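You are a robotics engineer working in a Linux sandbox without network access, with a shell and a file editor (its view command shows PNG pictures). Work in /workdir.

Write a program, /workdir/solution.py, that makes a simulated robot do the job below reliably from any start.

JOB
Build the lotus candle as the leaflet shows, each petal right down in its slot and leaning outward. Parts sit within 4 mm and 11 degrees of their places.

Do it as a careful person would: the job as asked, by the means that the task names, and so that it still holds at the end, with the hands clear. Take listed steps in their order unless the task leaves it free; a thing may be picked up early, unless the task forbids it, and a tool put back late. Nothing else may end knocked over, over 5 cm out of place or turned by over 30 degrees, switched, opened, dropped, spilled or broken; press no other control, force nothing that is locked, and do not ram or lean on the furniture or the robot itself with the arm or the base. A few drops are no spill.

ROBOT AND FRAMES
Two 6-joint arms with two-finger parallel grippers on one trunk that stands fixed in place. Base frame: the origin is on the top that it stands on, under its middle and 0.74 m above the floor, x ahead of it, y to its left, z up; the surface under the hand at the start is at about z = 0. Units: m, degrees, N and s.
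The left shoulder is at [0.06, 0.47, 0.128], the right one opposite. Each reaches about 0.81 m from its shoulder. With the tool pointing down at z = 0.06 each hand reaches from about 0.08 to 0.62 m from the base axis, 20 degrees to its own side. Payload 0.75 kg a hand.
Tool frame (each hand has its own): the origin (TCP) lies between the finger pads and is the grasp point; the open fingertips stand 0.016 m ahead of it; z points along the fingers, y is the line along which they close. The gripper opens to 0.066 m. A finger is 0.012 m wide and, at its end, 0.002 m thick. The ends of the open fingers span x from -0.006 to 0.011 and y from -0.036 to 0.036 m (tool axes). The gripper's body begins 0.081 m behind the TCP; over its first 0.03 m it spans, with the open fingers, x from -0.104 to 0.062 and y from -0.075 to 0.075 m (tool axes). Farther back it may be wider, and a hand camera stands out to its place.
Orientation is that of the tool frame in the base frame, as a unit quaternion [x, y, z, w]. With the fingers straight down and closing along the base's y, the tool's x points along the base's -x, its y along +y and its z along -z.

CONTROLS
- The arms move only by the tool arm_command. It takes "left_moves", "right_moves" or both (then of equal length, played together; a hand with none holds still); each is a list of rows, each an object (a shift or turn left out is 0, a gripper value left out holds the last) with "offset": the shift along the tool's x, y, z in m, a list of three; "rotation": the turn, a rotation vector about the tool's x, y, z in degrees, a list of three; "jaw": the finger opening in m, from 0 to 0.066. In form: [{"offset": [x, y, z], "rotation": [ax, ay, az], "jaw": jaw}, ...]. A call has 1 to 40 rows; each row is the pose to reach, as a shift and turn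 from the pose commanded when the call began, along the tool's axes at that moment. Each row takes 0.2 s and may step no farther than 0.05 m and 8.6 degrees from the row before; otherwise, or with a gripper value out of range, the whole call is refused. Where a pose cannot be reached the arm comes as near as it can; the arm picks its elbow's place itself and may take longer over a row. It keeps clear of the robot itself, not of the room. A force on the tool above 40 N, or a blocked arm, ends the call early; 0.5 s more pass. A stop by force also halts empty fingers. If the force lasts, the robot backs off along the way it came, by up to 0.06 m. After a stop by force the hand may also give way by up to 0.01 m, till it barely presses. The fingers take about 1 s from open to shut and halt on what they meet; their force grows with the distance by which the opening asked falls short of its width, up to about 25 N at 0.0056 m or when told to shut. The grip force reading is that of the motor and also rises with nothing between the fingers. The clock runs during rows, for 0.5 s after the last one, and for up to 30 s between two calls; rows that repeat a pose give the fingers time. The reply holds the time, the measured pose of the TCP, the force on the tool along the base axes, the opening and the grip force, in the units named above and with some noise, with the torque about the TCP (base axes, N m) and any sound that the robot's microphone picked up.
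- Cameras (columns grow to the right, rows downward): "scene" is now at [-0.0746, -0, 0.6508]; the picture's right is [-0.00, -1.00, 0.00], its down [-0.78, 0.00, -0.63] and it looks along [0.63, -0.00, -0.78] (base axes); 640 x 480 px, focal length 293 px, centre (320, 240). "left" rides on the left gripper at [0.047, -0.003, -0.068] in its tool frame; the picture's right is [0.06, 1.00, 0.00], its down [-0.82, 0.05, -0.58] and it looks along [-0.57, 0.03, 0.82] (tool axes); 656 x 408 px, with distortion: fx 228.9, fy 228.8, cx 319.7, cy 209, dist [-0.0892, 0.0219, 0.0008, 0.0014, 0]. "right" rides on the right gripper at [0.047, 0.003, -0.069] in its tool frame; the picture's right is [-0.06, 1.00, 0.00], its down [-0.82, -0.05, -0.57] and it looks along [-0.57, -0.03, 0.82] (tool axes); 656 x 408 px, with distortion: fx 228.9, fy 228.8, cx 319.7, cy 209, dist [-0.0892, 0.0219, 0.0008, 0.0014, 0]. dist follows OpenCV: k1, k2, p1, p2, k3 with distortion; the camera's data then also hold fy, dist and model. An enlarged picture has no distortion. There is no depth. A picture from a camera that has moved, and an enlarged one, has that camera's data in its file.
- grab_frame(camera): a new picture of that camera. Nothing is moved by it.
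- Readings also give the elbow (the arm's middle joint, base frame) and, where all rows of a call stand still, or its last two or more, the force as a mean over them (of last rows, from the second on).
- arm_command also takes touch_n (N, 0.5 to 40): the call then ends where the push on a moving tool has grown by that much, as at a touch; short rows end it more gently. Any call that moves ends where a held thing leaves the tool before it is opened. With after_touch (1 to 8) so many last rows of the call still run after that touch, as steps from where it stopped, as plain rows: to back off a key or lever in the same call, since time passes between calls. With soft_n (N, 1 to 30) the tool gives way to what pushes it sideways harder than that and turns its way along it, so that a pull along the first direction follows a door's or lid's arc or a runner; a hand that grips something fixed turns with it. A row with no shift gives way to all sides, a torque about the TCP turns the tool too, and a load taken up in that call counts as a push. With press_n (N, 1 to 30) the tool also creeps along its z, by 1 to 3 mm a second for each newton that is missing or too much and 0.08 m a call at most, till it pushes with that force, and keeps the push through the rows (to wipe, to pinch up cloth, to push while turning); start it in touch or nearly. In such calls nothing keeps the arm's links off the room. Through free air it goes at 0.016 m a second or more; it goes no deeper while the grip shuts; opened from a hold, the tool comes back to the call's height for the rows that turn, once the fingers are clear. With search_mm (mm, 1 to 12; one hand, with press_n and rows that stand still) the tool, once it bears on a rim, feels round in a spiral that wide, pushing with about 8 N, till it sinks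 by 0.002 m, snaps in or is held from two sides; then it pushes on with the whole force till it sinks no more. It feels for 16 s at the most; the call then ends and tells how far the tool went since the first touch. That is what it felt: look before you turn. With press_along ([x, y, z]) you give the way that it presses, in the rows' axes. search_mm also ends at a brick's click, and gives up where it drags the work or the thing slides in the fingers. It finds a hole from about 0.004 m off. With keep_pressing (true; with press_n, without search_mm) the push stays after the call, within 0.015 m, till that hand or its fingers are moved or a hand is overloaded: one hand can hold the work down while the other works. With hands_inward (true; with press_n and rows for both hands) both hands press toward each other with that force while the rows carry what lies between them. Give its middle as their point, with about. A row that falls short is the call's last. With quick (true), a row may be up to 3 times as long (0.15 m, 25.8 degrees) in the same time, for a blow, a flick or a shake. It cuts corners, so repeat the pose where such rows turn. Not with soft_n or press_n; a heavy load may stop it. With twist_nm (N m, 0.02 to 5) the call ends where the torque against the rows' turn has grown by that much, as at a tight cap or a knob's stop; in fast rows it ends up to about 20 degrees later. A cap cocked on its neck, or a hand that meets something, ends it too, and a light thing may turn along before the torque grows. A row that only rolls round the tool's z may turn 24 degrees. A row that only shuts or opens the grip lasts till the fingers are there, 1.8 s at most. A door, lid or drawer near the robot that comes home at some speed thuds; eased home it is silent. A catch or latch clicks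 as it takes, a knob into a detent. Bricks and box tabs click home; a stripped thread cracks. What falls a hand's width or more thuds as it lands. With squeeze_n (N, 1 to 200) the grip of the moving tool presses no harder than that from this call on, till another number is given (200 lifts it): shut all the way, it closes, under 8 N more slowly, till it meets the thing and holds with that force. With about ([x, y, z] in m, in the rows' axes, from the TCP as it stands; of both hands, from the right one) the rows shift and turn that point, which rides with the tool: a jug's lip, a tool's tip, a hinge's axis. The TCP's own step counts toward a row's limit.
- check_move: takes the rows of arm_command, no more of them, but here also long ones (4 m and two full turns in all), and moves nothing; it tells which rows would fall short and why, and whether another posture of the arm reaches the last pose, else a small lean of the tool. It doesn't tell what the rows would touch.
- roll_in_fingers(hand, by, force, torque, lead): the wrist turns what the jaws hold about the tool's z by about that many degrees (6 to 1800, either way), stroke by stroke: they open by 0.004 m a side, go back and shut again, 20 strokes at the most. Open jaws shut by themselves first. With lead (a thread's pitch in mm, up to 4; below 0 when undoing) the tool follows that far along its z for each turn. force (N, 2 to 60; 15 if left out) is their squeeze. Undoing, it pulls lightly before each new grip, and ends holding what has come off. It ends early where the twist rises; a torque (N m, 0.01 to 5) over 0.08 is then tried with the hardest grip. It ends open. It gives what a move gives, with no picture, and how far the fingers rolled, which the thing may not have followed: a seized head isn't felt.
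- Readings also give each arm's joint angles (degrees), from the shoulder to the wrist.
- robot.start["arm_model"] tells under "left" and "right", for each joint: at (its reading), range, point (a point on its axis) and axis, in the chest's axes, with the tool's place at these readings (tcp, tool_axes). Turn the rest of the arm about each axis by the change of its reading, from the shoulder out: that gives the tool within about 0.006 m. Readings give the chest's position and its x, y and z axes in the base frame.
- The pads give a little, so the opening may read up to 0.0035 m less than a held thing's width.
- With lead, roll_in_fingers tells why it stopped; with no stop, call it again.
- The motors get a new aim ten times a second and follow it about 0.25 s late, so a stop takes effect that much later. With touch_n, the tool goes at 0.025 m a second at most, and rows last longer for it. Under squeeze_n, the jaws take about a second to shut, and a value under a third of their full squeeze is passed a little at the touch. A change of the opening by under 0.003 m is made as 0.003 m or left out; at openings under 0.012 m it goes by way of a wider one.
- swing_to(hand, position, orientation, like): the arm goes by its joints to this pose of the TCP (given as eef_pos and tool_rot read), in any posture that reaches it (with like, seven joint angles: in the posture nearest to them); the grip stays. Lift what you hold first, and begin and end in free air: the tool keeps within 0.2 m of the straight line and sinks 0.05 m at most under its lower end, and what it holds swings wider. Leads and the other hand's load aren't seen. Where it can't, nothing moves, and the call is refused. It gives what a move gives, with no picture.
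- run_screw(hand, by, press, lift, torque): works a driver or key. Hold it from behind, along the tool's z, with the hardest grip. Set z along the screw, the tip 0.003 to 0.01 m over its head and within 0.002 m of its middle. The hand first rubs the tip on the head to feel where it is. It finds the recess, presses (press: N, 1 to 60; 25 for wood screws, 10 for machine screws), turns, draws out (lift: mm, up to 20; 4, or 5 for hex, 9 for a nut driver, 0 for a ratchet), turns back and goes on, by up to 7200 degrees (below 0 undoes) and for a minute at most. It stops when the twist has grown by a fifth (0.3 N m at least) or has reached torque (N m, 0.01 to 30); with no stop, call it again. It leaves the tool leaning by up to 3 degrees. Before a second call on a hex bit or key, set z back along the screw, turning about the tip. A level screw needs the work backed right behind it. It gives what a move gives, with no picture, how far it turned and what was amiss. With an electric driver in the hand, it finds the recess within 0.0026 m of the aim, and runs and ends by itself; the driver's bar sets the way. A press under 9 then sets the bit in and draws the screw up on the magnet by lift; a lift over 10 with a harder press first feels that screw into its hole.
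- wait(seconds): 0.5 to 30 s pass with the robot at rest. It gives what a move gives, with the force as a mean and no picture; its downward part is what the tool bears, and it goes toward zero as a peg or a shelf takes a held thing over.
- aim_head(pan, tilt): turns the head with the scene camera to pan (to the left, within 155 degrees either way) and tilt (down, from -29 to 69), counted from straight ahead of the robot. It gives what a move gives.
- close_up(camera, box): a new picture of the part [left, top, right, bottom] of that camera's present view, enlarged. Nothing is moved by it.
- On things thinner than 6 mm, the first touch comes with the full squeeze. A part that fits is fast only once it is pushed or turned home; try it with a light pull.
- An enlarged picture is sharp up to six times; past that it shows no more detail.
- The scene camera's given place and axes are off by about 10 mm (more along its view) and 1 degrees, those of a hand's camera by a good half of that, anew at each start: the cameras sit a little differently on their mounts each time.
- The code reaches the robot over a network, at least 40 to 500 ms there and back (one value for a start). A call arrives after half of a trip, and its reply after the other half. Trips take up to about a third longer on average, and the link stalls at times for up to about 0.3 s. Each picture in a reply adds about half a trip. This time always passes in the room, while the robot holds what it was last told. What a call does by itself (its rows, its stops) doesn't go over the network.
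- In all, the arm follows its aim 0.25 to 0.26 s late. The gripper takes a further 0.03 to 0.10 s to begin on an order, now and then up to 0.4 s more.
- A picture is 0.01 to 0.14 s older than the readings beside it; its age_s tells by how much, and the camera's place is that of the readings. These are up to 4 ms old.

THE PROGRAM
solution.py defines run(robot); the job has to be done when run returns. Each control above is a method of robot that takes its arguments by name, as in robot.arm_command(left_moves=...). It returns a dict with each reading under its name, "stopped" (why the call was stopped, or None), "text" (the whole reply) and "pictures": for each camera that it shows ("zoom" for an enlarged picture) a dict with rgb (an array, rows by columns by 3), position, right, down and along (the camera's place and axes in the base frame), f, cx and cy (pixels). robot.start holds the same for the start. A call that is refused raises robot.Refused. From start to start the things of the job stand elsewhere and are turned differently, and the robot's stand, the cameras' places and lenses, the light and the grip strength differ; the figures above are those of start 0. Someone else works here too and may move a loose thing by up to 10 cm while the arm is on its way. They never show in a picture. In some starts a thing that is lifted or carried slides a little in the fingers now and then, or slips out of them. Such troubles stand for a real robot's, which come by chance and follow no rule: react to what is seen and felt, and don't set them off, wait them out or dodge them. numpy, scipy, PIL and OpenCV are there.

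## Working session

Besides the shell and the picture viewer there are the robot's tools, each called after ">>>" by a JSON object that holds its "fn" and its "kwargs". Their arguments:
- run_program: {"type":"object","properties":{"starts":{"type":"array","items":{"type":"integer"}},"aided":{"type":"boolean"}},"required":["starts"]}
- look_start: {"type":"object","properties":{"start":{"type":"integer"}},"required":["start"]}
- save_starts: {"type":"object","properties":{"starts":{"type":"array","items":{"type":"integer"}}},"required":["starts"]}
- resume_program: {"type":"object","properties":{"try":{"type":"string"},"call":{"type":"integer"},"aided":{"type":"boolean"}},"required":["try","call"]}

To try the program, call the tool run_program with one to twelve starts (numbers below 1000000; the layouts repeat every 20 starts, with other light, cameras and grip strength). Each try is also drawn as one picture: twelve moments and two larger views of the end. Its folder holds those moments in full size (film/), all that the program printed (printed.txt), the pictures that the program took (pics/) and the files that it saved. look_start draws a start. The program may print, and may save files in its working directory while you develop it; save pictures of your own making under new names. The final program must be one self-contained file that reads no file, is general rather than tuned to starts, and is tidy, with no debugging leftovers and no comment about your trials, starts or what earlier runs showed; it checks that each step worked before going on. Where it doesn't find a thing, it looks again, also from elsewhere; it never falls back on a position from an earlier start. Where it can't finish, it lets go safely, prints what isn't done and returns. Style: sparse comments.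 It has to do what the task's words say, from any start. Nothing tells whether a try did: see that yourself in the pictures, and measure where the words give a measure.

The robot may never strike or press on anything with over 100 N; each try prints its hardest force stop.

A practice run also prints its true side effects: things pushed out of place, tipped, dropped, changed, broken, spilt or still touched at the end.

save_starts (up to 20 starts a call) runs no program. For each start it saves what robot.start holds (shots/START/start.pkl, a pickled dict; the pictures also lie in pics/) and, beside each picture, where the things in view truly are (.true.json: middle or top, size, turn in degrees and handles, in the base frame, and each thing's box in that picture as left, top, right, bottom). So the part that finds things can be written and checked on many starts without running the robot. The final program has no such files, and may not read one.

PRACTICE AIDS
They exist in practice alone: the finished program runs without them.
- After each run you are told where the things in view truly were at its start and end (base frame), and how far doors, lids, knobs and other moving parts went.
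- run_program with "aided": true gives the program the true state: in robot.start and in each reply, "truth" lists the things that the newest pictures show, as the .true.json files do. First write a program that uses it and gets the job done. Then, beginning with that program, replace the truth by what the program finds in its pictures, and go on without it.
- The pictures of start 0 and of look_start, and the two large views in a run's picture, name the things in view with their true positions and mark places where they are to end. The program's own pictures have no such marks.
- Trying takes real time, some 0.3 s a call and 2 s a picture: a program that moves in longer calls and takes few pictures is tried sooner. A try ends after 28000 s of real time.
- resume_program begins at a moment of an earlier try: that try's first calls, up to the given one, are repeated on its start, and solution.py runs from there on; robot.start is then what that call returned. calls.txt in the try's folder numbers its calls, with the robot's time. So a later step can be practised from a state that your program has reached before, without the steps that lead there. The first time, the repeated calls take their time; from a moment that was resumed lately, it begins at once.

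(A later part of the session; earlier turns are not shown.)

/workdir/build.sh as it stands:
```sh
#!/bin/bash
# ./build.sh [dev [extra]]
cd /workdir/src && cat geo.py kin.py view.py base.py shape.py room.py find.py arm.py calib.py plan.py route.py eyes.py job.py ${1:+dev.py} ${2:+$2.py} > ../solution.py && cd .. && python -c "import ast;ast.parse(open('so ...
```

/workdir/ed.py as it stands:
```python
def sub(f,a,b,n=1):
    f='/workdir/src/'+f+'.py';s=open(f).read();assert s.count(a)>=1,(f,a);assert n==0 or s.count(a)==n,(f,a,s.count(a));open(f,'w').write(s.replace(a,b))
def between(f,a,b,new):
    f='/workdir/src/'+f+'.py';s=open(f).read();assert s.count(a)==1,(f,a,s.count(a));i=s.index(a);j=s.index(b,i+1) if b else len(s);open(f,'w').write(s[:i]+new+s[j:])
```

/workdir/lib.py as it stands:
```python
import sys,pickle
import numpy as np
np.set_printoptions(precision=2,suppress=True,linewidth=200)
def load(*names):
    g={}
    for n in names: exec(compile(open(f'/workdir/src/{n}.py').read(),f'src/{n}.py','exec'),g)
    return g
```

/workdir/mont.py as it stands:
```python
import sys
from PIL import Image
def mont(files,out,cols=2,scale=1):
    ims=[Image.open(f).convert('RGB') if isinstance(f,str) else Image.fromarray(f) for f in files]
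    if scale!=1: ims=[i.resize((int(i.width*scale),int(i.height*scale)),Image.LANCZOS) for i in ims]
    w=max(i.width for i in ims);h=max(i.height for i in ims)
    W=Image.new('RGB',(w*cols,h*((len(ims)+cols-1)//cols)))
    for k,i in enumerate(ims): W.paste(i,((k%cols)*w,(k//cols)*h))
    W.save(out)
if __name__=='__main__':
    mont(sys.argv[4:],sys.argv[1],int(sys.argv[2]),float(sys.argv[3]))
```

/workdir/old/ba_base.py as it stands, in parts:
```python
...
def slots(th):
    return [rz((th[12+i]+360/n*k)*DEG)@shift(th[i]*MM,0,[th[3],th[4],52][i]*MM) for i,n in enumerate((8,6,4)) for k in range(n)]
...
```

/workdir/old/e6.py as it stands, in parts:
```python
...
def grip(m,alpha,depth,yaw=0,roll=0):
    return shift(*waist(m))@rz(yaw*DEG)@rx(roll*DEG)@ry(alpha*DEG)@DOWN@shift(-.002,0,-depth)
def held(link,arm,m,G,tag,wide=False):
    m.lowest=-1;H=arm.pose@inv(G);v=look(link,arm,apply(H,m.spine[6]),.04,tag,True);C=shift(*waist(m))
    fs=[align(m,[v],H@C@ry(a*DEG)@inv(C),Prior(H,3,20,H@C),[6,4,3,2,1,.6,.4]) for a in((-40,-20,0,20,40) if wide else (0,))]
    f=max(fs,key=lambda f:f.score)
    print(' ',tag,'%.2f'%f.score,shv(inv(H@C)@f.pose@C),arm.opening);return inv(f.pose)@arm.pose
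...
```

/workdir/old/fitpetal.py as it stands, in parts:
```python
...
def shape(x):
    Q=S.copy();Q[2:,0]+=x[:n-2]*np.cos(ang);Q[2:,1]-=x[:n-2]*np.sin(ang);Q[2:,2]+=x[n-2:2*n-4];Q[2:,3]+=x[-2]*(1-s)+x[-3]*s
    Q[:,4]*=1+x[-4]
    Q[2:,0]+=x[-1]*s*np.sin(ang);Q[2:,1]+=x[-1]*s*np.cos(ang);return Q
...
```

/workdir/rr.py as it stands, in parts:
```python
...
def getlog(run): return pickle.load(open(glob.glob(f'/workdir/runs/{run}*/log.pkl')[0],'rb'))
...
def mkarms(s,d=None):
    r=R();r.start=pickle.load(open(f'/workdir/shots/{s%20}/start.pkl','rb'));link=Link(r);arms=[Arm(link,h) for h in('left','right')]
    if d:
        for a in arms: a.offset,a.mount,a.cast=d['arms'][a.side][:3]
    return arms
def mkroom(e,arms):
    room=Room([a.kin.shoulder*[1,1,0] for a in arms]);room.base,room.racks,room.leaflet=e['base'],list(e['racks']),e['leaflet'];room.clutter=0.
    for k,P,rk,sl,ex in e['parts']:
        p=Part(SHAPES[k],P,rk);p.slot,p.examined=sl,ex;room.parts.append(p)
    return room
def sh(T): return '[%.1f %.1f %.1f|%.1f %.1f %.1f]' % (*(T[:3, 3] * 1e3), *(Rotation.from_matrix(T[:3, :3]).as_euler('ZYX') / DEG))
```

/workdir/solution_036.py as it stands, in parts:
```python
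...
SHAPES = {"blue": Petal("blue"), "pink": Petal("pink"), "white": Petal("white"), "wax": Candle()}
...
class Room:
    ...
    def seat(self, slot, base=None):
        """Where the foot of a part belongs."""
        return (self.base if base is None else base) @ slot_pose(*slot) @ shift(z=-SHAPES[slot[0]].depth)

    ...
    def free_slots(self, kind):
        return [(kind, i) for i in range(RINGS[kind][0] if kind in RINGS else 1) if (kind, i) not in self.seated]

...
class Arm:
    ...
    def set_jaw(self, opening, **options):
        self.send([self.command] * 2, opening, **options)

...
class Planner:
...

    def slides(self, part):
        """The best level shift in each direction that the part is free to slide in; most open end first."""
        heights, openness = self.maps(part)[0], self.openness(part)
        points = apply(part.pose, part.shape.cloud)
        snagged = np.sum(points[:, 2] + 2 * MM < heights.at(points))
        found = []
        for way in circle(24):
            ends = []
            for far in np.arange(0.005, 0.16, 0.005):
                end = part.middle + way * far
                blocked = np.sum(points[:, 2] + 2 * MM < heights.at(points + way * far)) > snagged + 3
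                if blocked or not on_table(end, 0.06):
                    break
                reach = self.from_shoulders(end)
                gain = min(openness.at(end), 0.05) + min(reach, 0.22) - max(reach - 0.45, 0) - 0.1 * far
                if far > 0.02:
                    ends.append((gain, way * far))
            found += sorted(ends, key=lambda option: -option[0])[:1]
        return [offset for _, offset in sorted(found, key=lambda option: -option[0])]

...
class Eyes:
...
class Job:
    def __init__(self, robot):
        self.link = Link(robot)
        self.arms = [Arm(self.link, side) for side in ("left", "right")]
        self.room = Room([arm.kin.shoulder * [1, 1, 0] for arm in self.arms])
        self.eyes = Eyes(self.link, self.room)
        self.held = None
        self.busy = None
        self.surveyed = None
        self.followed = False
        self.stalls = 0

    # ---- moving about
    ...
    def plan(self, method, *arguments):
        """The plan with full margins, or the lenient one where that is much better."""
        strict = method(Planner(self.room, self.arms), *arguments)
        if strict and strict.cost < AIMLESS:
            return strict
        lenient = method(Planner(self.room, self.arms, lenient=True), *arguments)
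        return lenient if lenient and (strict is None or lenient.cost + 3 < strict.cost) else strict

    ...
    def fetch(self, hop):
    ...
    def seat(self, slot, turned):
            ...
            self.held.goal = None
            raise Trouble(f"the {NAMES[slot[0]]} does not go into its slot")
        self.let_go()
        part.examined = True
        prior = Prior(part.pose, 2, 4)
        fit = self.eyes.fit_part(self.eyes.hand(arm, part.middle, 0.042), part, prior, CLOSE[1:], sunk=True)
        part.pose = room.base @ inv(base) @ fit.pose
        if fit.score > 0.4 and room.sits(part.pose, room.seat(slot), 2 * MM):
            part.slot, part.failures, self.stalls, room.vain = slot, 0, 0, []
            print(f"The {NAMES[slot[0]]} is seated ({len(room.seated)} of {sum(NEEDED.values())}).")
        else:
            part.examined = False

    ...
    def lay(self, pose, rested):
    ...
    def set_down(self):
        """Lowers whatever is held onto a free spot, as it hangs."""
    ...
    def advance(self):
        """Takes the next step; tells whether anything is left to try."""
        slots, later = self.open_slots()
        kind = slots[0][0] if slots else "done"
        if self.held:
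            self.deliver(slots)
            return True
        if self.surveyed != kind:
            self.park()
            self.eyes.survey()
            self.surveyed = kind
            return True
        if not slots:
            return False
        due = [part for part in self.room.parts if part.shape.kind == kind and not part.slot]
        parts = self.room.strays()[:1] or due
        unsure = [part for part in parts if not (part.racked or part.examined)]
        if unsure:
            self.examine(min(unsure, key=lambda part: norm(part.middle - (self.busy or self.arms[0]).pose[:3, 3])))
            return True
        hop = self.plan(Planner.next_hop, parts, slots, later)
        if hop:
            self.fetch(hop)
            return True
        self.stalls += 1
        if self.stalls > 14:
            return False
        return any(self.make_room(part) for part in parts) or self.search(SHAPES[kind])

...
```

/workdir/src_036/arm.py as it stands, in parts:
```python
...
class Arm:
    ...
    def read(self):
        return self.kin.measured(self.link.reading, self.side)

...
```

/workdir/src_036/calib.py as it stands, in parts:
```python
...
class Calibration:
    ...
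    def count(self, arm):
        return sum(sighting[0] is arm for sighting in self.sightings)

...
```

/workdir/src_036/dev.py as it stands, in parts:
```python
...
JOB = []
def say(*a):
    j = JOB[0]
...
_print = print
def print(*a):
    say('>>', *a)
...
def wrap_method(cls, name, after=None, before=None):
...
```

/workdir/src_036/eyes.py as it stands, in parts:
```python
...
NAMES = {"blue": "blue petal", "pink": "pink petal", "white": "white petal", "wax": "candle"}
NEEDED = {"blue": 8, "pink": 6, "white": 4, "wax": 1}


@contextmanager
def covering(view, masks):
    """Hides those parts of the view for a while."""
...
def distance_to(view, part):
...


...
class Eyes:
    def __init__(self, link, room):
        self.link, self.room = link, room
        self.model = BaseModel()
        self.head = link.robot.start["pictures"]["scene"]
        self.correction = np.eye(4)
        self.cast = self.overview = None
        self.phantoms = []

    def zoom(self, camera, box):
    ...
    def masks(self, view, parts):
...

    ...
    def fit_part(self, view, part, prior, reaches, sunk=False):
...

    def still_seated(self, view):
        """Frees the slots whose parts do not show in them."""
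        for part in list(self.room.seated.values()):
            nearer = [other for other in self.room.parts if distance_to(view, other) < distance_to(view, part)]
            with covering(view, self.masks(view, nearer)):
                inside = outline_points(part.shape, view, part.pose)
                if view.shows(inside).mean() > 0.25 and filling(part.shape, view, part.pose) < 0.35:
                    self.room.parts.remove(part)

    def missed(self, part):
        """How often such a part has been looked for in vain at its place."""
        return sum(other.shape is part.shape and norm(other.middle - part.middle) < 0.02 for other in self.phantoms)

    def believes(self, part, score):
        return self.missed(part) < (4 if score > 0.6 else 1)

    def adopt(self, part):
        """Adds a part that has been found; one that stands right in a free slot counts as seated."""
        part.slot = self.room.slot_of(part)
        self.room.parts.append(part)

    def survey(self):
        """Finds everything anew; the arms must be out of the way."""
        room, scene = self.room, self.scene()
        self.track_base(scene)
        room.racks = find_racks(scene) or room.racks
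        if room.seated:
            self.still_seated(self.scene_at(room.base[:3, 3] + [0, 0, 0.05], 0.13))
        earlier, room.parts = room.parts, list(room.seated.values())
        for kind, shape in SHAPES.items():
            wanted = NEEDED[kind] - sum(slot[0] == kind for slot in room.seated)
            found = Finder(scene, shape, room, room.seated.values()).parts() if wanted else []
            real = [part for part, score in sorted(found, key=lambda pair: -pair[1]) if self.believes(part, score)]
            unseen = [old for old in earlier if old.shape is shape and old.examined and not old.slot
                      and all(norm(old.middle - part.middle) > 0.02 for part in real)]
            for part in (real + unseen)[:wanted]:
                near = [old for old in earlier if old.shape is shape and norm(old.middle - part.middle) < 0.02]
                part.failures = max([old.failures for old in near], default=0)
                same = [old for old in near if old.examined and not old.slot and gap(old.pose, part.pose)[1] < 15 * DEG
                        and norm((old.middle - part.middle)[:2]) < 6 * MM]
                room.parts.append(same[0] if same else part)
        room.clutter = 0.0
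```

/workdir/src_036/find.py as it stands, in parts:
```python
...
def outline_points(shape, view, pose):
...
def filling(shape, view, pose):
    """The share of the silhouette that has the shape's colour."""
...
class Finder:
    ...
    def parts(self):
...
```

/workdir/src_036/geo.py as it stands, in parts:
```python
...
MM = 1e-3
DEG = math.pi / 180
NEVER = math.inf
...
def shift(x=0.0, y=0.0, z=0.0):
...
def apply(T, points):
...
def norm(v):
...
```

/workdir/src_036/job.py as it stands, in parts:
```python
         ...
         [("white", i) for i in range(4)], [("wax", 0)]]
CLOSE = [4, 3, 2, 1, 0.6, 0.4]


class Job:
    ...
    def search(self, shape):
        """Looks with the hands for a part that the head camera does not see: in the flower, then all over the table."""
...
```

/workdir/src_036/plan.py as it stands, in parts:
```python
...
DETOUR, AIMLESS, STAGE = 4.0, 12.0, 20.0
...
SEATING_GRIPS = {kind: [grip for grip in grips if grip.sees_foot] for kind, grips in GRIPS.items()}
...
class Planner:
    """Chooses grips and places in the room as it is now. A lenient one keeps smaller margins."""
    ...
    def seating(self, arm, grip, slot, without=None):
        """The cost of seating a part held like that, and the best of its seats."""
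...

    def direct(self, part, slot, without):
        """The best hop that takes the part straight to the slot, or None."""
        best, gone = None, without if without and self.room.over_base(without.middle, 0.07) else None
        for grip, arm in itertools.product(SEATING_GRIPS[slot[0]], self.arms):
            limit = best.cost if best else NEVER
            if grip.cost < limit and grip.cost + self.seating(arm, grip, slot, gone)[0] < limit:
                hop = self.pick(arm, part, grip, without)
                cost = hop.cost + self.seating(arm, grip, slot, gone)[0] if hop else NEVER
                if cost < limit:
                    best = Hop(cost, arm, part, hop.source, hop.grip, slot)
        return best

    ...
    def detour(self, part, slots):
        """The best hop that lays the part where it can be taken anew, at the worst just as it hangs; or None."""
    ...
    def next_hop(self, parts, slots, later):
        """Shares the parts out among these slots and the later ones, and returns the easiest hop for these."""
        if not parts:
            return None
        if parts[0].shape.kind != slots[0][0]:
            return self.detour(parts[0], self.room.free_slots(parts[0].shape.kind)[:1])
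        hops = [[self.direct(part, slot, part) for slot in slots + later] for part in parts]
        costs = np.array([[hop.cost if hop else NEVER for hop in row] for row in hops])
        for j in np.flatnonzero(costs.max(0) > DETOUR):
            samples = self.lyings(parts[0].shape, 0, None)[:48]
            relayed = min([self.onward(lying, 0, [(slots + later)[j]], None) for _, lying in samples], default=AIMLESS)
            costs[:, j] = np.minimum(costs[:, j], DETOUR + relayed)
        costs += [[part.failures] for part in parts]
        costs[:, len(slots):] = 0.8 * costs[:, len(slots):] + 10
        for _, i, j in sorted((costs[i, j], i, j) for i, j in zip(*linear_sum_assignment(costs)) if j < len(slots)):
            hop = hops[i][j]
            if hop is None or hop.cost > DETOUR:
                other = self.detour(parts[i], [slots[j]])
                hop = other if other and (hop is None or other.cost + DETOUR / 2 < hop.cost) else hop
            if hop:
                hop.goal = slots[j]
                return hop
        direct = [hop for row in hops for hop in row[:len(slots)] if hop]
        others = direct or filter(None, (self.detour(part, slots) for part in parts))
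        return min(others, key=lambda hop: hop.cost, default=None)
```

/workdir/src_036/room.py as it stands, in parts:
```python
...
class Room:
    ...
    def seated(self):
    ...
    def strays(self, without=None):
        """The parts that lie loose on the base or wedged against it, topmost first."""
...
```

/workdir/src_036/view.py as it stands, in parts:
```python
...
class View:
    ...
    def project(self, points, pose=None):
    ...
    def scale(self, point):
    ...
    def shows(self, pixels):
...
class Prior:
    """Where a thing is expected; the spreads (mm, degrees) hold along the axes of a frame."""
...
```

```bash
cd /workdir && python - <<'EOF'
from ed import *
sub('plan','''    def direct(self, part, slot, without):
''','''    def steepest(self, slot):
        """How far a plain grip may slant in that slot; one taken from a lying part slants a lot."""
        return max((-grip.pitch for grip in SEATING_GRIPS[slot[0]] for arm in self.arms
                    if grip.cost == 0 and self.seating(arm, grip, slot)[0] < NEVER), default=0.0)

    def direct(self, part, slot, without):
''')
sub('plan','''        """Shares the parts out among these slots and the later ones, and returns the easiest hop for these."""
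''','''        """Shares the parts out among these slots and the later ones, and returns the next hop for these.

        Slots that a dropped part could not be brought into come first.
        """
''')
sub('plan','''        for _, i, j in sorted((costs[i, j], i, j) for i, j in zip(*linear_sum_assignment(costs)) if j < len(slots)):
''','''        order = [(costs[i, j] > DETOUR, costs[i, j] + self.steepest(slots[j]) / (4 * DEG), i, j)
                 for i, j in zip(*linear_sum_assignment(costs)) if j < len(slots)]
        for *_, i, j in sorted(order):
''')
between('eyes','    def still_seated(','    def missed(','''    def still_seated(self, view):
        """Frees the slots whose parts do not show in them, or show askew."""
        for slot, part in self.room.seated.items():
            nearer = [other for other in self.room.parts if distance_to(view, other) < distance_to(view, part)]
            with covering(view, self.masks(view, nearer)):
                inside = outline_points(part.shape, view, part.pose)
                gone = view.shows(inside).mean() > 0.25 and filling(part.shape, view, part.pose) < 0.35
            if gone:
                self.room.parts.remove(part)
            elif self.doubted.count(slot) < 2 and self.askew(view, part):
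                self.doubted.append(slot)
                self.room.wedged.append(part.middle)
                part.slot, part.examined = None, False

    def askew(self, view, part):
        middle = part.shape.middle
        fit = self.fit_part(view, part, Prior(part.pose, 6, 10, part.pose @ shift(*middle)), [8, 6] + CLOSE, sunk=True)
        far = norm(view.project(middle, fit.pose) - view.project(middle, part.pose)) / view.scale(part.middle)
        return far > 4 * MM if fit.score > 0.3 else fit.score < 0.08 and fit.count > 30

''')
sub('eyes','        self.phantoms = []\n','        self.phantoms, self.doubted = [], []\n')
sub('eyes','''NEEDED = {"blue": 8, "pink": 6, "white": 4, "wax": 1}
''','''NEEDED = {"blue": 8, "pink": 6, "white": 4, "wax": 1}
CLOSE = [4, 3, 2, 1, 0.6, 0.4]
''')
sub('job','CLOSE = [4, 3, 2, 1, 0.6, 0.4]\n','')
sub('eyes','''        earlier, room.parts = room.parts, list(room.seated.values())
''','''        trusted = [part for part in room.parts if part.examined and not part.slot or part in room.strays()]
        earlier, room.parts = room.parts, list(room.seated.values())
''')
sub('eyes','''            unseen = [old for old in earlier if old.shape is shape and old.examined and not old.slot
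                      and all(norm(old.middle - part.middle) > 0.02 for part in real)]
''','''            unseen = [old for old in trusted
                      if old.shape is shape and all(norm(old.middle - part.middle) > 0.02 for part in real)]
''')
EOF
cat > t50.py <<'EOF'
# layings between two seats, and unseat costs
import glob,re
for f in sorted(glob.glob('/workdir/runs/0*/dev.txt')):
    if int(f.split('/')[-2][:3])<28: continue
    n=0;best=[];T=open(f).read()
    for l in T.split('\n'):
        if re.search(r'#\d+ (lay|set_down|push) ',l): n+=1
        if 'is seated' in l: best.append(n);n=0
    if max(best+[n])>2: print(f.split('/')[-2],max(best+[0]),n,'built' if 'is built' in T else '')
EOF
python t50.py; grep -c make_room runs/03[3-8]_*/dev.txt | grep -v ":0"
```

```text
028_start67 64 0 built
028_start76 1 9 
032_start70 3 0 built
032_start71 3 0 built
033_start79 3 2 
034_start91 4 0 built
035_start200 3 0 built
035_start97 3 0 built
038_start202 16 92 
038_start203 5 0 built
038_start204 20 0 built
038_start209 3 0 built
038_start217 2 124 
038_start218 1 114 
runs/033_start82/dev.txt:1
runs/034_start81/dev.txt:1
runs/034_start88/dev.txt:14
runs/034_start90/dev.txt:1
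runs/034_start91/dev.txt:3
runs/038_start202/dev.txt:1
runs/038_start203/dev.txt:4
runs/038_start204/dev.txt:1
runs/038_start209/dev.txt:2
runs/038_start212/dev.txt:1
runs/038_start217/dev.txt:1
```

```bash
cd /workdir && for r in 028_start67 038_start204 038_start202; do echo == $r; grep "plan \|lay \|is seated\|DROP\|Trouble\|make_room" runs/$r/dev.txt | awk '/is seated/{if(n>12){for(i=0;i<9;i++)print b[i]; print "..."; for(i=n-4;i<n;i++)print b[i]; print}; n=0; next}{b[n++]=$0}' | cut -c1-150; done
```

```text
== 028_start67
 756.9 #407 plan 5s w16 right L [211.7 -159.8 11.9|-60.7 -60.3 179.3]->('table', ('pink', 4)) p90 k1.0 c19.1 open13
 756.9 #407 plan 8s w16 right L [211.7 -159.8 11.9|-60.7 -60.3 179.3]->('table', ('pink', 4)) p110 k1.0 c19.1 open13
 783.9 #415 lay [52.5 -230.0 12.0|-0.0 -60.8 180.0]
 799.7 #420 plan 8s w16 right L [52.5 -230.0 11.5|-0.0 -60.8 180.0]->('table', ('pink', 4)) p161 k2.3 c10.1 open13
 821.9 #429 lay [52.5 -230.0 13.2|-0.0 -60.8 180.0]
 836.8 #434 plan 5s w16 right L [52.5 -230.0 11.5|-0.0 -60.8 180.0]->('table', ('pink', 4)) p161 k2.3 c10.1 open13
 853.0 #442 lay [52.5 -230.0 13.0|-0.0 -60.8 180.0]
 866.4 #447 plan 6s w16 right L [52.5 -230.0 11.5|-0.0 -60.8 180.0]->('table', ('pink', 4)) p161 k2.3 c10.1 open13
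 885.5 #457 lay [52.5 -230.0 13.2|-0.0 -60.8 180.0]
...
2703.8 #1228 plan 6s w16 right L [52.5 -230.0 11.5|-0.0 -60.8 180.0]->('table', ('pink', 4)) p161 k2.3 c10.1 open13
2720.8 #1236 lay [369.9 172.5 61.7|-120.0 46.2 -180.0]
2736.5 #1239 lay [369.9 172.5 61.7|-120.0 46.2 -180.0]
2769.0 #1250 plan 0s w37 left L [350.1 139.5 2.1|62.7 68.0 0.9]->('pink', 4) p-29 k0.0 c1.1 open13
2814.8 #1283 >> The pink petal is seated (14 of 19).
== 038_start204
 782.9 #348 plan 1s w37 right R [235.1 -288.6 7.9|20.0 2.8 0.6]->('pink', 2) p-20 k0.0 c0.8 open13
 807.2 #359 DROP
 810.2 #361 >> Trouble: dropped
 835.1 #375 plan 10s None
 835.1 #375 plan 13s None
 835.1 #375 make_room 
 881.3 #382 lay [117.7 -104.0 1.3|-150.0 26.9 0.0]
 921.8 #399 plan 18s w37 right L [295.5 -116.8 3.3|62.9 43.6 21.5]->('table', None) p-70 k0.0 c2.9 open13
 957.5 #406 lay [139.0 67.1 2.4|120.0 64.7 0.0]
...
1755.1 #637 plan 0s w41 right L [193.9 -120.4 2.0|-150.0 53.9 0.0]->('blue', 5) p-10 k0.3 c3.0 open13
1772.9 #645 lay [170.0 196.2 1.6|-90.0 38.8 0.0]
1798.5 #651 plan 5s w41 left L [170.0 199.1 2.0|-90.0 53.9 0.0]->('table', ('blue', 5)) p-60 k0.0 c12.2 open13
1798.5 #651 plan 0s w41 left L [170.0 199.1 2.0|-90.0 53.9 0.0]->('blue', 5) p-10 k0.6 c3.5 open13
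1858.5 #687 >> The blue petal is seated (12 of 19).
== 038_start202
1554.1 #593 plan 1s w31 right R [409.2 -309.3 8.1|3.7 3.6 0.1]->('white', 1) p-10 k1.3 c1.3 open13
1574.8 #600 DROP
1577.9 #602 >> Trouble: dropped
1608.4 #616 plan 12s None
1608.4 #616 plan 13s None
1608.4 #616 make_room 
1656.7 #623 lay [87.1 99.0 2.4|-30.0 64.7 -0.0]
1701.4 #641 plan 21s w8 left L [265.0 -99.9 46.7|165.1 36.5 76.7]->('table', None) p-20 k4.0 c30.1 open13
1701.4 #641 plan 21s w8 left L [265.0 -99.9 46.7|165.1 36.5 76.7]->('table', None) p4 k4.0 c29.2 open13
...
2433.7 #844 plan 0s w37 right L [149.2 263.3 2.3|-120.0 68.8 0.0]->('pink', 2) p-30 k0.3 c3.8 open13
2452.9 #853 lay [150.0 -184.4 2.0|-90.0 52.2 0.0]
2484.9 #859 plan 8s w37 right L [150.0 -181.6 2.3|-90.0 68.8 0.0]->('table', ('pink', 2)) p-70 k0.0 c12.1 open13
2484.9 #859 plan 13s w37 right L [150.0 -181.6 2.3|-90.0 68.8 0.0]->('pink', 2) p-31 k1.3 c5.5 open13
2548.5 #885 >> The pink petal is seated (16 of 19).
```

```bash
cd /workdir && grep -n "make_room" -B9 -A12 runs/038_start217/dev.txt | cut -c1-160 | grep -v "jaw\|glide" ; cat > t51.py <<'EOF'
from rr import *
import sys,re
for run in sys.argv[1:]:
    L=open(f'runs/{run}/dev.txt').read().split('\n');i=[k for k,l in enumerate(L) if 'make_room' in l][0]
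    n=int(next(m for m in (re.search(r' v(\d+) ',l) for l in L[i:]) if m)[1])
    d=getlog(run);arms=mkarms(int(run.split('start')[1]),d);room=mkroom(d['log'][n]['room'],arms)
    part=[p for p in room.parts if not p.sunk and p.examined][-1];print(run,n,part.shape.kind,sh(part.pose),sh(room.base))
    P=Planner(room,arms,True)
    for o in room.parts:
        far=np.linalg.norm(apply(o.pose,o.shape.cloud)-part.middle-[0,0,.02],axis=1).min()
        if o is not part and far<.06 and o.slot:
            h=P.detour(o,[o.slot]);print('  ',o.slot,'far %.0f'%(far*1e3),h and '%.1f'%h.cost)
EOF
python t51.py 038_start217 038_start204 038_start202 038_start212
```

```text
316-1223.5 #470   v156 part 0.73 n59 [0.0 -0.0 0.0|0.0 1.2 0.0]
317-1223.5 #470   sits True [0.6 0.6 -0.9|0.2 1.5 0.0]
319-1227.7 #473   v157 part 0.95 n65 [0.2 -0.1 0.2|-0.3 0.6 -0.2]
320-1227.7 #473   sits True [0.3 0.4 -0.6|-0.1 2.1 -0.1]
321-1227.7 #473 >> The pink petal is seated (13 of 19).
322-1227.7 #473 plan 6s None
323-1227.7 #473 plan 8s None
324:1227.7 #473 make_room 
325-1256.8 #475   v158 part 0.98 n61 [0.5 -0.0 -0.7|-0.2 -0.0 -0.1]
327-1264.8 #479   v159 part 0.78 n60 [-1.1 0.6 0.7|-2.0 -0.3 0.6]
328-1264.8 #479 lay [98.1 -98.7 1.6|-120.0 38.8 0.0]
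329-1279.5 #482   v160 part 0.91 n78 [0.1 0.0 -0.0|-0.1 0.5 -0.5]
331-1298.2 #493   v162 base 0.84 n889 [0.8 -0.0 -0.8|0.1 -0.2 0.1]
332-1298.2 #494 survey 8s v163 2 blL(80,-129) whR(423,-341) whR(407,-391) whR(392,-441) whR(376,-492) waL(201,-111) seated 12
333-1298.2 #494 plan 3s w41 right L [99.6 -96.1 2.0|-120.0 53.9 0.0]->('table', ('blue', 7)) p-50 k0.0 c12.1 open13
334-1298.2 #494 plan 5s w41 right L [99.6 -96.1 2.0|-120.0 53.9 0.0]->('table', ('blue', 7)) p-50 k0.0 c12.1 open13
335-1326.3 #497   v164 part 1.00 n90 [0.2 -0.2 2.5|0.2 -0.9 -0.9]
038_start217 158 pink [437.4 -118.2 30.5|2.8 -41.6 -172.0] [348.2 -106.3 0.0|-0.7 0.0 0.0]
   ('blue', 0) far 40 13.7
   ('blue', 7) far 36 13.6
038_start204 135 pink [295.6 -116.7 3.4|63.4 43.1 22.1] [342.9 5.4 0.0|-5.6 0.0 0.0]
   ('blue', 6) far 29 3.1
   ('blue', 5) far 13 3.5
   ('pink', 4) far 45 1.9
   ('pink', 5) far 52 1.1
038_start202 209 white [265.3 -100.1 46.8|165.1 36.5 76.7] [309.9 -89.2 0.0|-5.9 0.0 0.0]
   ('blue', 2) far 53 2.4
   ('blue', 4) far 56 13.5
   ('blue', 3) far 41 13.2
   ('pink', 3) far 14 17.8
   ('pink', 2) far 20 13.8
   ('white', 0) far 56 3.7
038_start212 93 blue [270.6 73.1 1.5|4.2 52.8 -0.1] [295.2 -62.3 0.0|-4.5 0.0 0.0]
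   ('blue', 2) far 54 0.5
```

```bash
cd /workdir && python - <<'EOF'
from ed import *
sub('plan','''    def slides(self, part):
''','''    def blocker(self, slots):
        """The hop that takes out the part of an inner ring that is most in the way of these slots, or None."""
        kinds = list(SHAPES)
        inner = [(min(norm((part.pose - self.room.seat(slot))[:2, 3]) for slot in slots), part)
                 for part in self.room.seated.values() if kinds.index(part.shape.kind) > kinds.index(slots[0][0])]
        hops = (self.detour(part, [part.slot]) for far, part in sorted(inner, key=lambda pair: pair[0]) if far < 0.05)
        return next(filter(None, hops), None)

    def slides(self, part):
''')
sub('job','''        hop = self.plan(Planner.next_hop, parts, slots, later)
''','''        if self.layings > 30:
            return False
        hop = self.plan(Planner.blocker, slots) if self.layings % 4 == 3 else None
        hop = hop or self.plan(Planner.next_hop, parts, slots, later)
''')
sub('job','        self.stalls = 0\n','        self.stalls = self.layings = 0\n')
sub('job','''            part.slot, part.failures, self.stalls, room.vain = slot, 0, 0, []
''','''            part.slot, room.vain = slot, []
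            part.failures = self.stalls = self.layings = 0
''')
sub('job','''        self.held = None
        arm.set_jaw(opening)
        back =''','''        self.held = None
        self.layings += 1
        arm.set_jaw(opening)
        back =''')
EOF
cat > src/x5.py <<'EOF'


# ---- experiment: doubt a seated part at each survey; take a blue petal out once the pink ones are in
X = {}
def xrng():
    j = JOB[0]
    return X.setdefault('rng', np.random.default_rng(int(j.link.robot.start['pictures']['scene']['rgb'].sum())))
_askew = Eyes.askew
def xaskew(self, view, part):
    n = len(self.room.seated)
    if _askew(self, view, part):
        _print('ASKEW', part.slot); return True
    if n in (14, 18, 19) and X.setdefault(('pick', n), list(self.room.seated)[xrng().integers(n)]) == part.slot and ('did', n) not in X:
        X['did', n] = 1; _print('DOUBT', n, part.slot); say('DOUBT', part.slot); return True
    return False
Eyes.askew = xaskew
_advance = Job.advance
def xadvance(self):
    if len(self.room.seated) == 13 and not self.held and 'out' not in X:
        blues = sorted((p for p in self.room.parts if p.slot and p.slot[0] == 'blue'), key=lambda p: -p.middle[0])
        p = blues[xrng().integers(4)]
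        hop = Planner(self.room, self.arms, True).detour(p, [p.slot])
        if hop:
            _print('OUT', p.slot, '%.1f' % hop.cost); say('OUT', p.slot)
            self.fetch(hop)
            if self.held:
                X['out'] = 1
                l = self.plan(Planner.laying, self.held.arm, p, self.held.grip, self.room.free_slots('blue'))
                self.lay(l.pose, l.rested) if l else self.set_down()
            return True
    return _advance(self)
Job.advance = xadvance
wrap_method(Planner, 'blocker', lambda s, h, t, *a: h and say('blocker', h.part.slot, '%.1f' % h.cost))
EOF
./build.sh dev x5
```

```text
2841 solution.py
```

>>> {"fn": "run_program", "kwargs": {"starts": [236,237,238,222]}}

```text
start 236: the program ran to its end; ended at 1590 s after 799 calls; force stops 0; side effects: none; picture: runs/040_start236/film.png
truly, at the start (base frame, m): lotus base middle [0.35, -0.088, 0.026], turned -99.0 degrees; lotus petal middle [0.221, 0.233, 0.035], turned -75.0 degrees; lotus petal middle [0.239, 0.166, 0.035], turned -75.0 degrees; lotus petal middle [0.258, 0.098, 0.035], turned -75.0 degrees; lotus petal middle [0.288, 0.252, 0.035], turned -75.0 degrees; lotus petal middle [0.307, 0.184, 0.035], turned -75.0 degrees; lotus petal middle [0.325, 0.117, 0.035], turned -75.0 degrees; lotus petal middle [0.569, 0.14, 0.002], turned -134.0 degrees; lotus petal middle [0.388, 0.153, 0.035], turned -75.0 degrees; lotus petal middle [0.243, -0.302, 0.039], turned -86.0 degrees; lotus petal middle [0.248, -0.372, 0.039], turned -86.0 degrees; lotus petal middle [0.195, -0.476, 0.002], turned 158.0 degrees; lotus petal middle [0.313, -0.297, 0.039], turned -86.0 degrees; lotus petal middle [0.318, -0.367, 0.039], turned -86.0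 degrees; lotus petal middle [0.322, -0.437, 0.039], turned -86.0 degrees; lotus petal middle [0.376, -0.284, 0.038], turned -86.0 degrees
truly, at the end (base frame, m): lotus base middle [0.35, -0.089, 0.026], turned -99.0 degrees; lotus petal middle [0.397, -0.012, 0.04], turned -32.0 degrees; lotus petal middle [0.302, -0.165, 0.04], turned 148.0 degrees; lotus petal middle [0.437, -0.068, 0.04], turned -77.0 degrees; lotus petal middle [0.262, -0.109, 0.04], turned 103.0 degrees; lotus petal middle [0.329, -0.001, 0.04], turned 13.0 degrees; lotus petal middle [0.37, -0.176, 0.04], turned -167.0 degrees; lotus petal middle [0.426, -0.135, 0.04], turned -122.0 degrees; lotus petal middle [0.273, -0.042, 0.04], turned 58.0 degrees; lotus petal middle [0.388, -0.042, 0.057], turned -39.0 degrees; lotus petal middle [0.29, -0.078, 0.057], turned 81.0 degrees; lotus petal middle [0.328, -0.033, 0.057], turned 21.0 degrees; lotus petal middle [0.311, -0.135, 0.057], turned 141.0 degrees; lotus petal middle [0.371, -0.145, 0.057], turned -159.0 degrees; lotus petal middle [0.409, -0.098, 0.057], turned -99.0 degrees; lotus petal middle [0.376, -0.07, 0.069], turned -54.0 degrees
OUT ('blue', 1) 4.5
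Trouble: the right arm fell short
Trouble: the right arm fell short
Trouble: stopped in row 6 (right hand): the held thing left the tool; the commanded pose is now the measured one
Trouble: stopped in row 5 (right hand): the held thing left the tool; the commanded pose is now the measured one
The pink petal is not as expected; looking again.
DOUBT 14 ('pink', 3)
DOUBT 18 ('blue', 3)
DOUBT 19 ('white', 0)
The lotus candle is built.
time 1589 calls 799 seated 19

start 237: the program ran to its end; ended at 1555 s after 798 calls; force stops 0; side effects: none; picture: runs/040_start237/film.png
truly, at the start (base frame, m): lotus base middle [0.346, -0.11, 0.026], turned -91.0 degrees; lotus petal middle [0.203, 0.217, 0.019], turned -107.0 degrees; lotus petal middle [0.246, 0.15, 0.035], turned -86.0 degrees; lotus petal middle [0.251, 0.08, 0.035], turned -86.0 degrees; lotus petal middle [0.377, 0.345, 0.002], turned 113.0 degrees; lotus petal middle [0.316, 0.155, 0.035], turned -86.0 degrees; lotus petal middle [0.321, 0.085, 0.035], turned -86.0 degrees; lotus petal middle [0.411, 0.202, 0.019], turned 58.0 degrees; lotus petal middle [0.389, 0.107, 0.035], turned -86.0 degrees; lotus petal middle [0.292, -0.313, 0.039], turned -108.0 degrees; lotus petal middle [0.27, -0.38, 0.039], turned -108.0 degrees; lotus petal middle [0.249, -0.447, 0.039], turned -108.0 degrees; lotus petal middle [0.358, -0.335, 0.039], turned -108.0 degrees; lotus petal middle [0.337, -0.401, 0.039], turned -108.0 degrees; lotus petal middle [0.316, -0.468, 0.039], turned -108.0 degrees; lotus petal middle [0.421, -0.345, 0.038], turned -108.0 degrees
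truly, at the end (base frame, m): lotus base middle [0.401, -0.075, 0.026], turned -88.0 degrees; lotus petal middle [0.439, -0.156, 0.04], turned -156.0 degrees; lotus petal middle [0.433, 0.009, 0.04], turned -21.0 degrees; lotus petal middle [0.32, -0.112, 0.04], turned 114.0 degrees; lotus petal middle [0.483, -0.038, 0.04], turned -66.0 degrees; lotus petal middle [0.365, 0.007, 0.04], turned 24.0 degrees; lotus petal middle [0.485, -0.106, 0.04], turned -111.0 degrees; lotus petal middle [0.37, -0.159, 0.04], turned 159.0 degrees; lotus petal middle [0.318, -0.043, 0.04], turned 69.0 degrees; lotus petal middle [0.341, -0.077, 0.057], turned 92.0 degrees; lotus petal middle [0.43, -0.022, 0.057], turned -28.0 degrees; lotus petal middle [0.373, -0.128, 0.057], turned 152.0 degrees; lotus petal middle [0.433, -0.126, 0.057], turned -148.0 degrees; lotus petal middle [0.37, -0.024, 0.057], turned 32.0 degrees; lotus petal middle [0.461, -0.073, 0.057], turned -88.0 degrees; lotus petal middle [0.425, -0.097, 0.069], turned -133.0 degrees
Trouble: stopped in row 11 (right hand): the held thing left the tool; the commanded pose is now the measured one
OUT ('blue', 0) 4.1
DOUBT 14 ('pink', 3)
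DOUBT 18 ('pink', 5)
DOUBT 19 ('pink', 0)
The lotus candle is built.
time 1554 calls 798 seated 19

start 238: the program ran to its end; ended at 1567 s after 749 calls; force stops 0; side effects: none; picture: runs/040_start238/film.png
truly, at the start (base frame, m): lotus base middle [0.34, -0.114, 0.026], turned -97.0 degrees; lotus petal middle [0.165, 0.225, 0.017], turned -76.0 degrees; lotus petal middle [0.242, 0.184, 0.035], turned -61.0 degrees; lotus petal middle [0.277, 0.123, 0.035], turned -61.0 degrees; lotus petal middle [0.266, 0.329, 0.016], turned 165.0 degrees; lotus petal middle [0.303, 0.218, 0.035], turned -61.0 degrees; lotus petal middle [0.338, 0.157, 0.035], turned -61.0 degrees; lotus petal middle [0.548, 0.183, 0.002], turned -173.0 degrees; lotus petal middle [0.39, 0.207, 0.035], turned -61.0 degrees; lotus petal middle [0.253, -0.336, 0.039], turned -92.0 degrees; lotus petal middle [0.25, -0.406, 0.039], turned -92.0 degrees; lotus petal middle [0.247, -0.476, 0.039], turned -92.0 degrees; lotus petal middle [0.323, -0.339, 0.039], turned -92.0 degrees; lotus petal middle [0.32, -0.409, 0.039], turned -92.0 degrees; lotus petal middle [0.277, -0.549, 0.002], turned -177.0 degrees; lotus petal middle [0.386, -0.333, 0.038], turned -92.0 degrees
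truly, at the end (base frame, m): lotus base middle [0.34, -0.115, 0.026], turned -98.0 degrees; lotus petal middle [0.418, -0.16, 0.04], turned -121.0 degrees; lotus petal middle [0.318, -0.029, 0.04], turned 14.0 degrees; lotus petal middle [0.362, -0.202, 0.04], turned -166.0 degrees; lotus petal middle [0.254, -0.138, 0.04], turned 104.0 degrees; lotus petal middle [0.263, -0.07, 0.04], turned 59.0 degrees; lotus petal middle [0.427, -0.093, 0.04], turned -76.0 degrees; lotus petal middle [0.294, -0.192, 0.04], turned 149.0 degrees; lotus petal middle [0.386, -0.038, 0.04], turned -31.0 degrees; lotus petal middle [0.281, -0.107, 0.057], turned 82.0 degrees; lotus petal middle [0.4, -0.124, 0.057], turned -98.0 degrees; lotus petal middle [0.317, -0.06, 0.057], turned 22.0 degrees; lotus petal middle [0.303, -0.162, 0.057], turned 142.0 degrees; lotus petal middle [0.377, -0.068, 0.057], turned -38.0 degrees; lotus petal middle [0.363, -0.171, 0.057], turned -158.0 degrees; lotus petal middle [0.361, -0.141, 0.069], turned -143.0 degrees
The blue petal is not as expected; looking again.
OUT ('blue', 1) 4.7
Trouble: stopped in row 6 (right hand): the held thing left the tool; the commanded pose is now the measured one
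Trouble: stopped in row 6 (right hand): the held thing left the tool; the commanded pose is now the measured one
DOUBT 14 ('blue', 3)
DOUBT 18 ('blue', 6)
DOUBT 19 ('blue', 4)
The lotus candle is built.
time 1566 calls 749 seated 19

start 222: the program ran to its end; ended at 1670 s after 826 calls; force stops 0; side effects: none; picture: runs/040_start222/film.png
truly, at the start (base frame, m): lotus base middle [0.311, -0.083, 0.026], turned -95.0 degrees; lotus petal middle [0.253, 0.236, 0.035], turned -89.0 degrees; lotus petal middle [0.254, 0.166, 0.035], turned -89.0 degrees; lotus petal middle [0.255, 0.096, 0.035], turned -89.0 degrees; lotus petal middle [0.349, 0.36, 0.002], turned -65.0 degrees; lotus petal middle [0.324, 0.167, 0.035], turned -89.0 degrees; lotus petal middle [0.325, 0.097, 0.035], turned -89.0 degrees; lotus petal middle [0.443, 0.228, 0.002], turned -3.0 degrees; lotus petal middle [0.394, 0.116, 0.035], turned -89.0 degrees; lotus petal middle [0.286, -0.265, 0.039], turned -86.0 degrees; lotus petal middle [0.29, -0.335, 0.039], turned -86.0 degrees; lotus petal middle [0.157, -0.344, 0.002], turned -111.0 degrees; lotus petal middle [0.356, -0.26, 0.039], turned -86.0 degrees; lotus petal middle [0.36, -0.33, 0.039], turned -86.0 degrees; lotus petal middle [0.364, -0.4, 0.039], turned -86.0 degrees; lotus petal middle [0.418, -0.248, 0.038], turned -86.0 degrees
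truly, at the end (base frame, m): lotus base middle [0.311, -0.083, 0.026], turned -95.0 degrees; lotus petal middle [0.352, -0.003, 0.04], turned -27.0 degrees; lotus petal middle [0.284, 0.002, 0.04], turned 18.0 degrees; lotus petal middle [0.397, -0.056, 0.04], turned -72.0 degrees; lotus petal middle [0.339, -0.168, 0.04], turned -162.0 degrees; lotus petal middle [0.226, -0.111, 0.04], turned 108.0 degrees; lotus petal middle [0.27, -0.162, 0.04], turned 153.0 degrees; lotus petal middle [0.391, -0.124, 0.04], turned -117.0 degrees; lotus petal middle [0.232, -0.042, 0.04], turned 63.0 degrees; lotus petal middle [0.252, -0.078, 0.057], turned 85.0 degrees; lotus petal middle [0.346, -0.034, 0.057], turned -35.0 degrees; lotus petal middle [0.286, -0.029, 0.057], turned 25.0 degrees; lotus petal middle [0.337, -0.137, 0.057], turned -155.0 degrees; lotus petal middle [0.371, -0.088, 0.057], turned -95.0 degrees; lotus petal middle [0.277, -0.132, 0.057], turned 145.0 degrees; lotus petal middle [0.333, -0.108, 0.069], turned -140.0 degrees
Trouble: stopped in row 4 (right hand): the held thing left the tool; the commanded pose is now the measured one
OUT ('blue', 6) 3.0
Trouble: the right arm fell short
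DOUBT 14 ('pink', 5)
DOUBT 18 ('blue', 6)
DOUBT 19 ('wax', 0)
The lotus candle is built.
time 1669 calls 826 seated 19
```

```bash
cd /workdir && for s in 236 237 238 222; do echo == $s; grep -B7 -A3 "Trouble" runs/040_start$s/dev.txt | grep -v "glide miss\|recover" | cut -c1-175; done | head -130
```

```text
== 236
 836.8 #430   v149 part 0.06 n48 [2.0 -0.4 -0.2|-1.9 -0.8 0.1]
 836.8 #430   v149 part 0.03 n52 [0.2 -0.5 -0.3|-0.2 17.5 3.2]
 836.8 #430   v149 part 0.08 n52 [1.3 -0.6 0.9|-1.0 -27.7 -5.5]
 836.8 #430   v149 part 0.07 n60 [1.7 -0.3 -0.6|1.4 34.1 6.0]
 836.8 #430   v149 part 0.12 n56 [1.9 2.1 0.8|0.3 -38.1 -5.8]
 836.8 #430   v149 part 0.90 n60 [0.7 -0.1 -1.0|2.8 74.3 5.9]
 836.8 #430   v149 base 0.20 n6 [-0.9 -0.1 -0.1|0.0 0.0 0.0]
 856.7 #433 >> Trouble: the right arm fell short
 858.7 #434 >> Trouble: the right arm fell short
 861.5 #436 lay [154.3 -239.8 12.3|150.0 62.6 0.0]
 873.5 #438   v150 part 0.20 n84 [-1.7 -0.4 2.4|-1.1 -7.3 -4.6]
--
 948.3 #471   v161 part 0.01 n47 [1.6 -2.2 0.3|-1.2 17.5 5.1]
 948.3 #471   v161 part 0.02 n43 [0.4 -0.3 0.0|-0.3 -20.2 -4.1]
 948.3 #471   v161 part 0.02 n54 [1.1 -1.4 0.2|-0.7 37.4 8.5]
 948.3 #471   v161 part 0.02 n45 [0.3 -1.4 0.3|0.2 -35.7 -7.1]
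 948.3 #471   v161 part 0.59 n54 [1.6 0.3 0.1|-6.1 79.3 20.0]
 948.3 #471   v161 base 0.25 n6 [-1.0 -0.2 -0.2|-0.0 0.0 0.0]
 959.4 #473 CALL arm_command stopped in row 6 (right hand): the held thing left the tool; the commanded pose is now the measured one []
 959.4 #473 >> Trouble: stopped in row 6 (right hand): the held thing left the tool; the commanded pose is now the measured one
 961.4 #474 CALL arm_command stopped in row 5 (right hand): the held thing left the tool; the commanded pose is now the measured one []
 961.4 #474 >> Trouble: stopped in row 5 (right hand): the held thing left the tool; the commanded pose is now the measured one
 969.9 #483   v163 base 0.82 n890 [0.5 -0.4 -1.1|-0.1 -0.0 -0.2]
 969.9 #484   v164 part 0.96 n71 [-0.5 -1.5 -2.5|-0.7 0.5 -0.3]
== 237
 333.7 #146 identify 3s [58, 59] ('[172.1 229.9 8.4|-13.0 37.6 6.7]', False)
 333.7 #146 plan 10s w41 right R [300.0 86.3 8.1|5.2 3.5 0.0]->('blue', 4) p-20 k0.6 c0.7 open13
 357.0 #150   v60 part 1.00 n55 [-0.5 -0.1 2.1|0.1 -0.1 -1.0]
 362.9 #154   jaw 0.0 -> 38.6
 365.7 #156   v61 part 0.77 n66 [-2.5 -0.6 0.8|-1.7 -0.7 -4.7]
 365.7 #156 seat ('blue', 4)
 369.4 #157 CALL arm_command stopped in row 11 (right hand): the held thing left the tool; the commanded pose is now the measured one ['heard: thud']
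 369.4 #157 >> Trouble: stopped in row 11 (right hand): the held thing left the tool; the commanded pose is now the measured one
 377.2 #166   v63 base 0.81 n376 [0.0 0.0 -0.0|0.0 -0.0 0.0]
 377.2 #166 survey 6s v63 2 blR(246,83) blR(313,156) blR(385,107) blR(243,153) blL(371,347) blL(205,217) blL(357,75) blL(432,203) piR(293,-309) piR(360,-330) piR(272,-376) piR
== 238
 979.9 #444   v156 part 0.04 n53 [0.2 -2.4 -0.1|-2.3 36.9 7.5]
 979.9 #444   v156 part 0.05 n45 [0.7 -1.2 0.5|-1.9 -40.1 -7.2]
 979.9 #444   v156 part 0.37 n57 [0.9 -0.3 0.4|-6.9 71.2 16.1]
 979.9 #444   v156 part 0.04 n51 [0.1 -1.5 0.2|-0.1 -56.7 -10.9]
 979.9 #444   v156 part 0.67 n55 [0.1 -0.1 -1.9|-13.1 100.2 13.8]
 979.9 #444   v156 base 0.20 n5 [-0.1 0.3 -0.0|0.0 0.0 -0.0]
 991.0 #446 CALL arm_command stopped in row 6 (right hand): the held thing left the tool; the commanded pose is now the measured one []
 991.0 #446 >> Trouble: stopped in row 6 (right hand): the held thing left the tool; the commanded pose is now the measured one
 993.3 #447 CALL arm_command stopped in row 6 (right hand): the held thing left the tool; the commanded pose is now the measured one []
 993.3 #447 >> Trouble: stopped in row 6 (right hand): the held thing left the tool; the commanded pose is now the measured one
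1001.5 #456   v158 base 0.82 n885 [0.1 -1.4 -0.1|-0.1 0.0 -0.9]
1001.5 #457   v159 part 0.92 n76 [-1.3 -0.8 -1.8|-0.4 0.5 0.3]
== 222
 245.1 #115   v42 part 1.00 n56 [-0.1 0.2 -0.1|-0.5 -0.4 -0.9]
 251.3 #119   jaw 0.0 -> 39.8
 253.9 #121   v43 part 0.94 n70 [0.3 1.2 -2.6|-1.2 -1.4 0.5]
 253.9 #121 seat ('blue', 4)
 262.6 #124   v44 part 1.00 n80 [1.4 0.2 -1.1|-2.6 1.2 -3.5]
 262.6 #125   v45 base 0.90 n87 [-0.1 0.7 0.4|-0.1 0.0 -0.1]
 264.8 #126 CALL arm_command stopped in row 4 (right hand): the held thing left the tool; the commanded pose is now the measured one ['heard: thud']
 264.8 #126 >> Trouble: stopped in row 4 (right hand): the held thing left the tool; the commanded pose is now the measured one
 276.1 #136   v47 base 0.84 n488 [-0.2 0.0 0.3|-0.1 -0.0 0.1]
 276.1 #137   v48 part 0.93 n71 [-0.0 -1.1 -2.5|-0.2 0.1 -0.4]
--
1235.4 #580   v191 part 0.92 n65 [0.3 -0.3 0.2|0.5 0.9 0.3]
1235.4 #580   sits True [-0.8 -0.2 0.0|0.3 3.4 0.4]
1235.4 #580 >> The pink petal is seated (13 of 19).
1235.4 #580 plan 10s w37 right L [118.9 -334.3 2.0|-22.1 67.5 -0.1]->('pink', 2) p-40 k0.3 c6.8 open13
1254.8 #584 CALL check_move None ['every row is in reach']
1257.4 #586   v192 part 0.99 n87 [-0.3 0.6 -1.3|0.1 -0.1 0.2]
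1259.5 #587 CALL arm_command None ["right hand out of reach, approached as far as the arm can: row 7 (row 7: the arm would meet the robot's body; short by 0.005 m and 0.0 degr
1259.5 #587 >> Trouble: the right arm fell short
1267.2 #596   v194 base 0.90 n917 [0.1 -0.1 -0.2|-0.2 -0.1 -0.1]
1267.2 #597   v195 part 0.93 n71 [-0.1 -1.4 -2.9|-0.3 0.0 -0.3]
```

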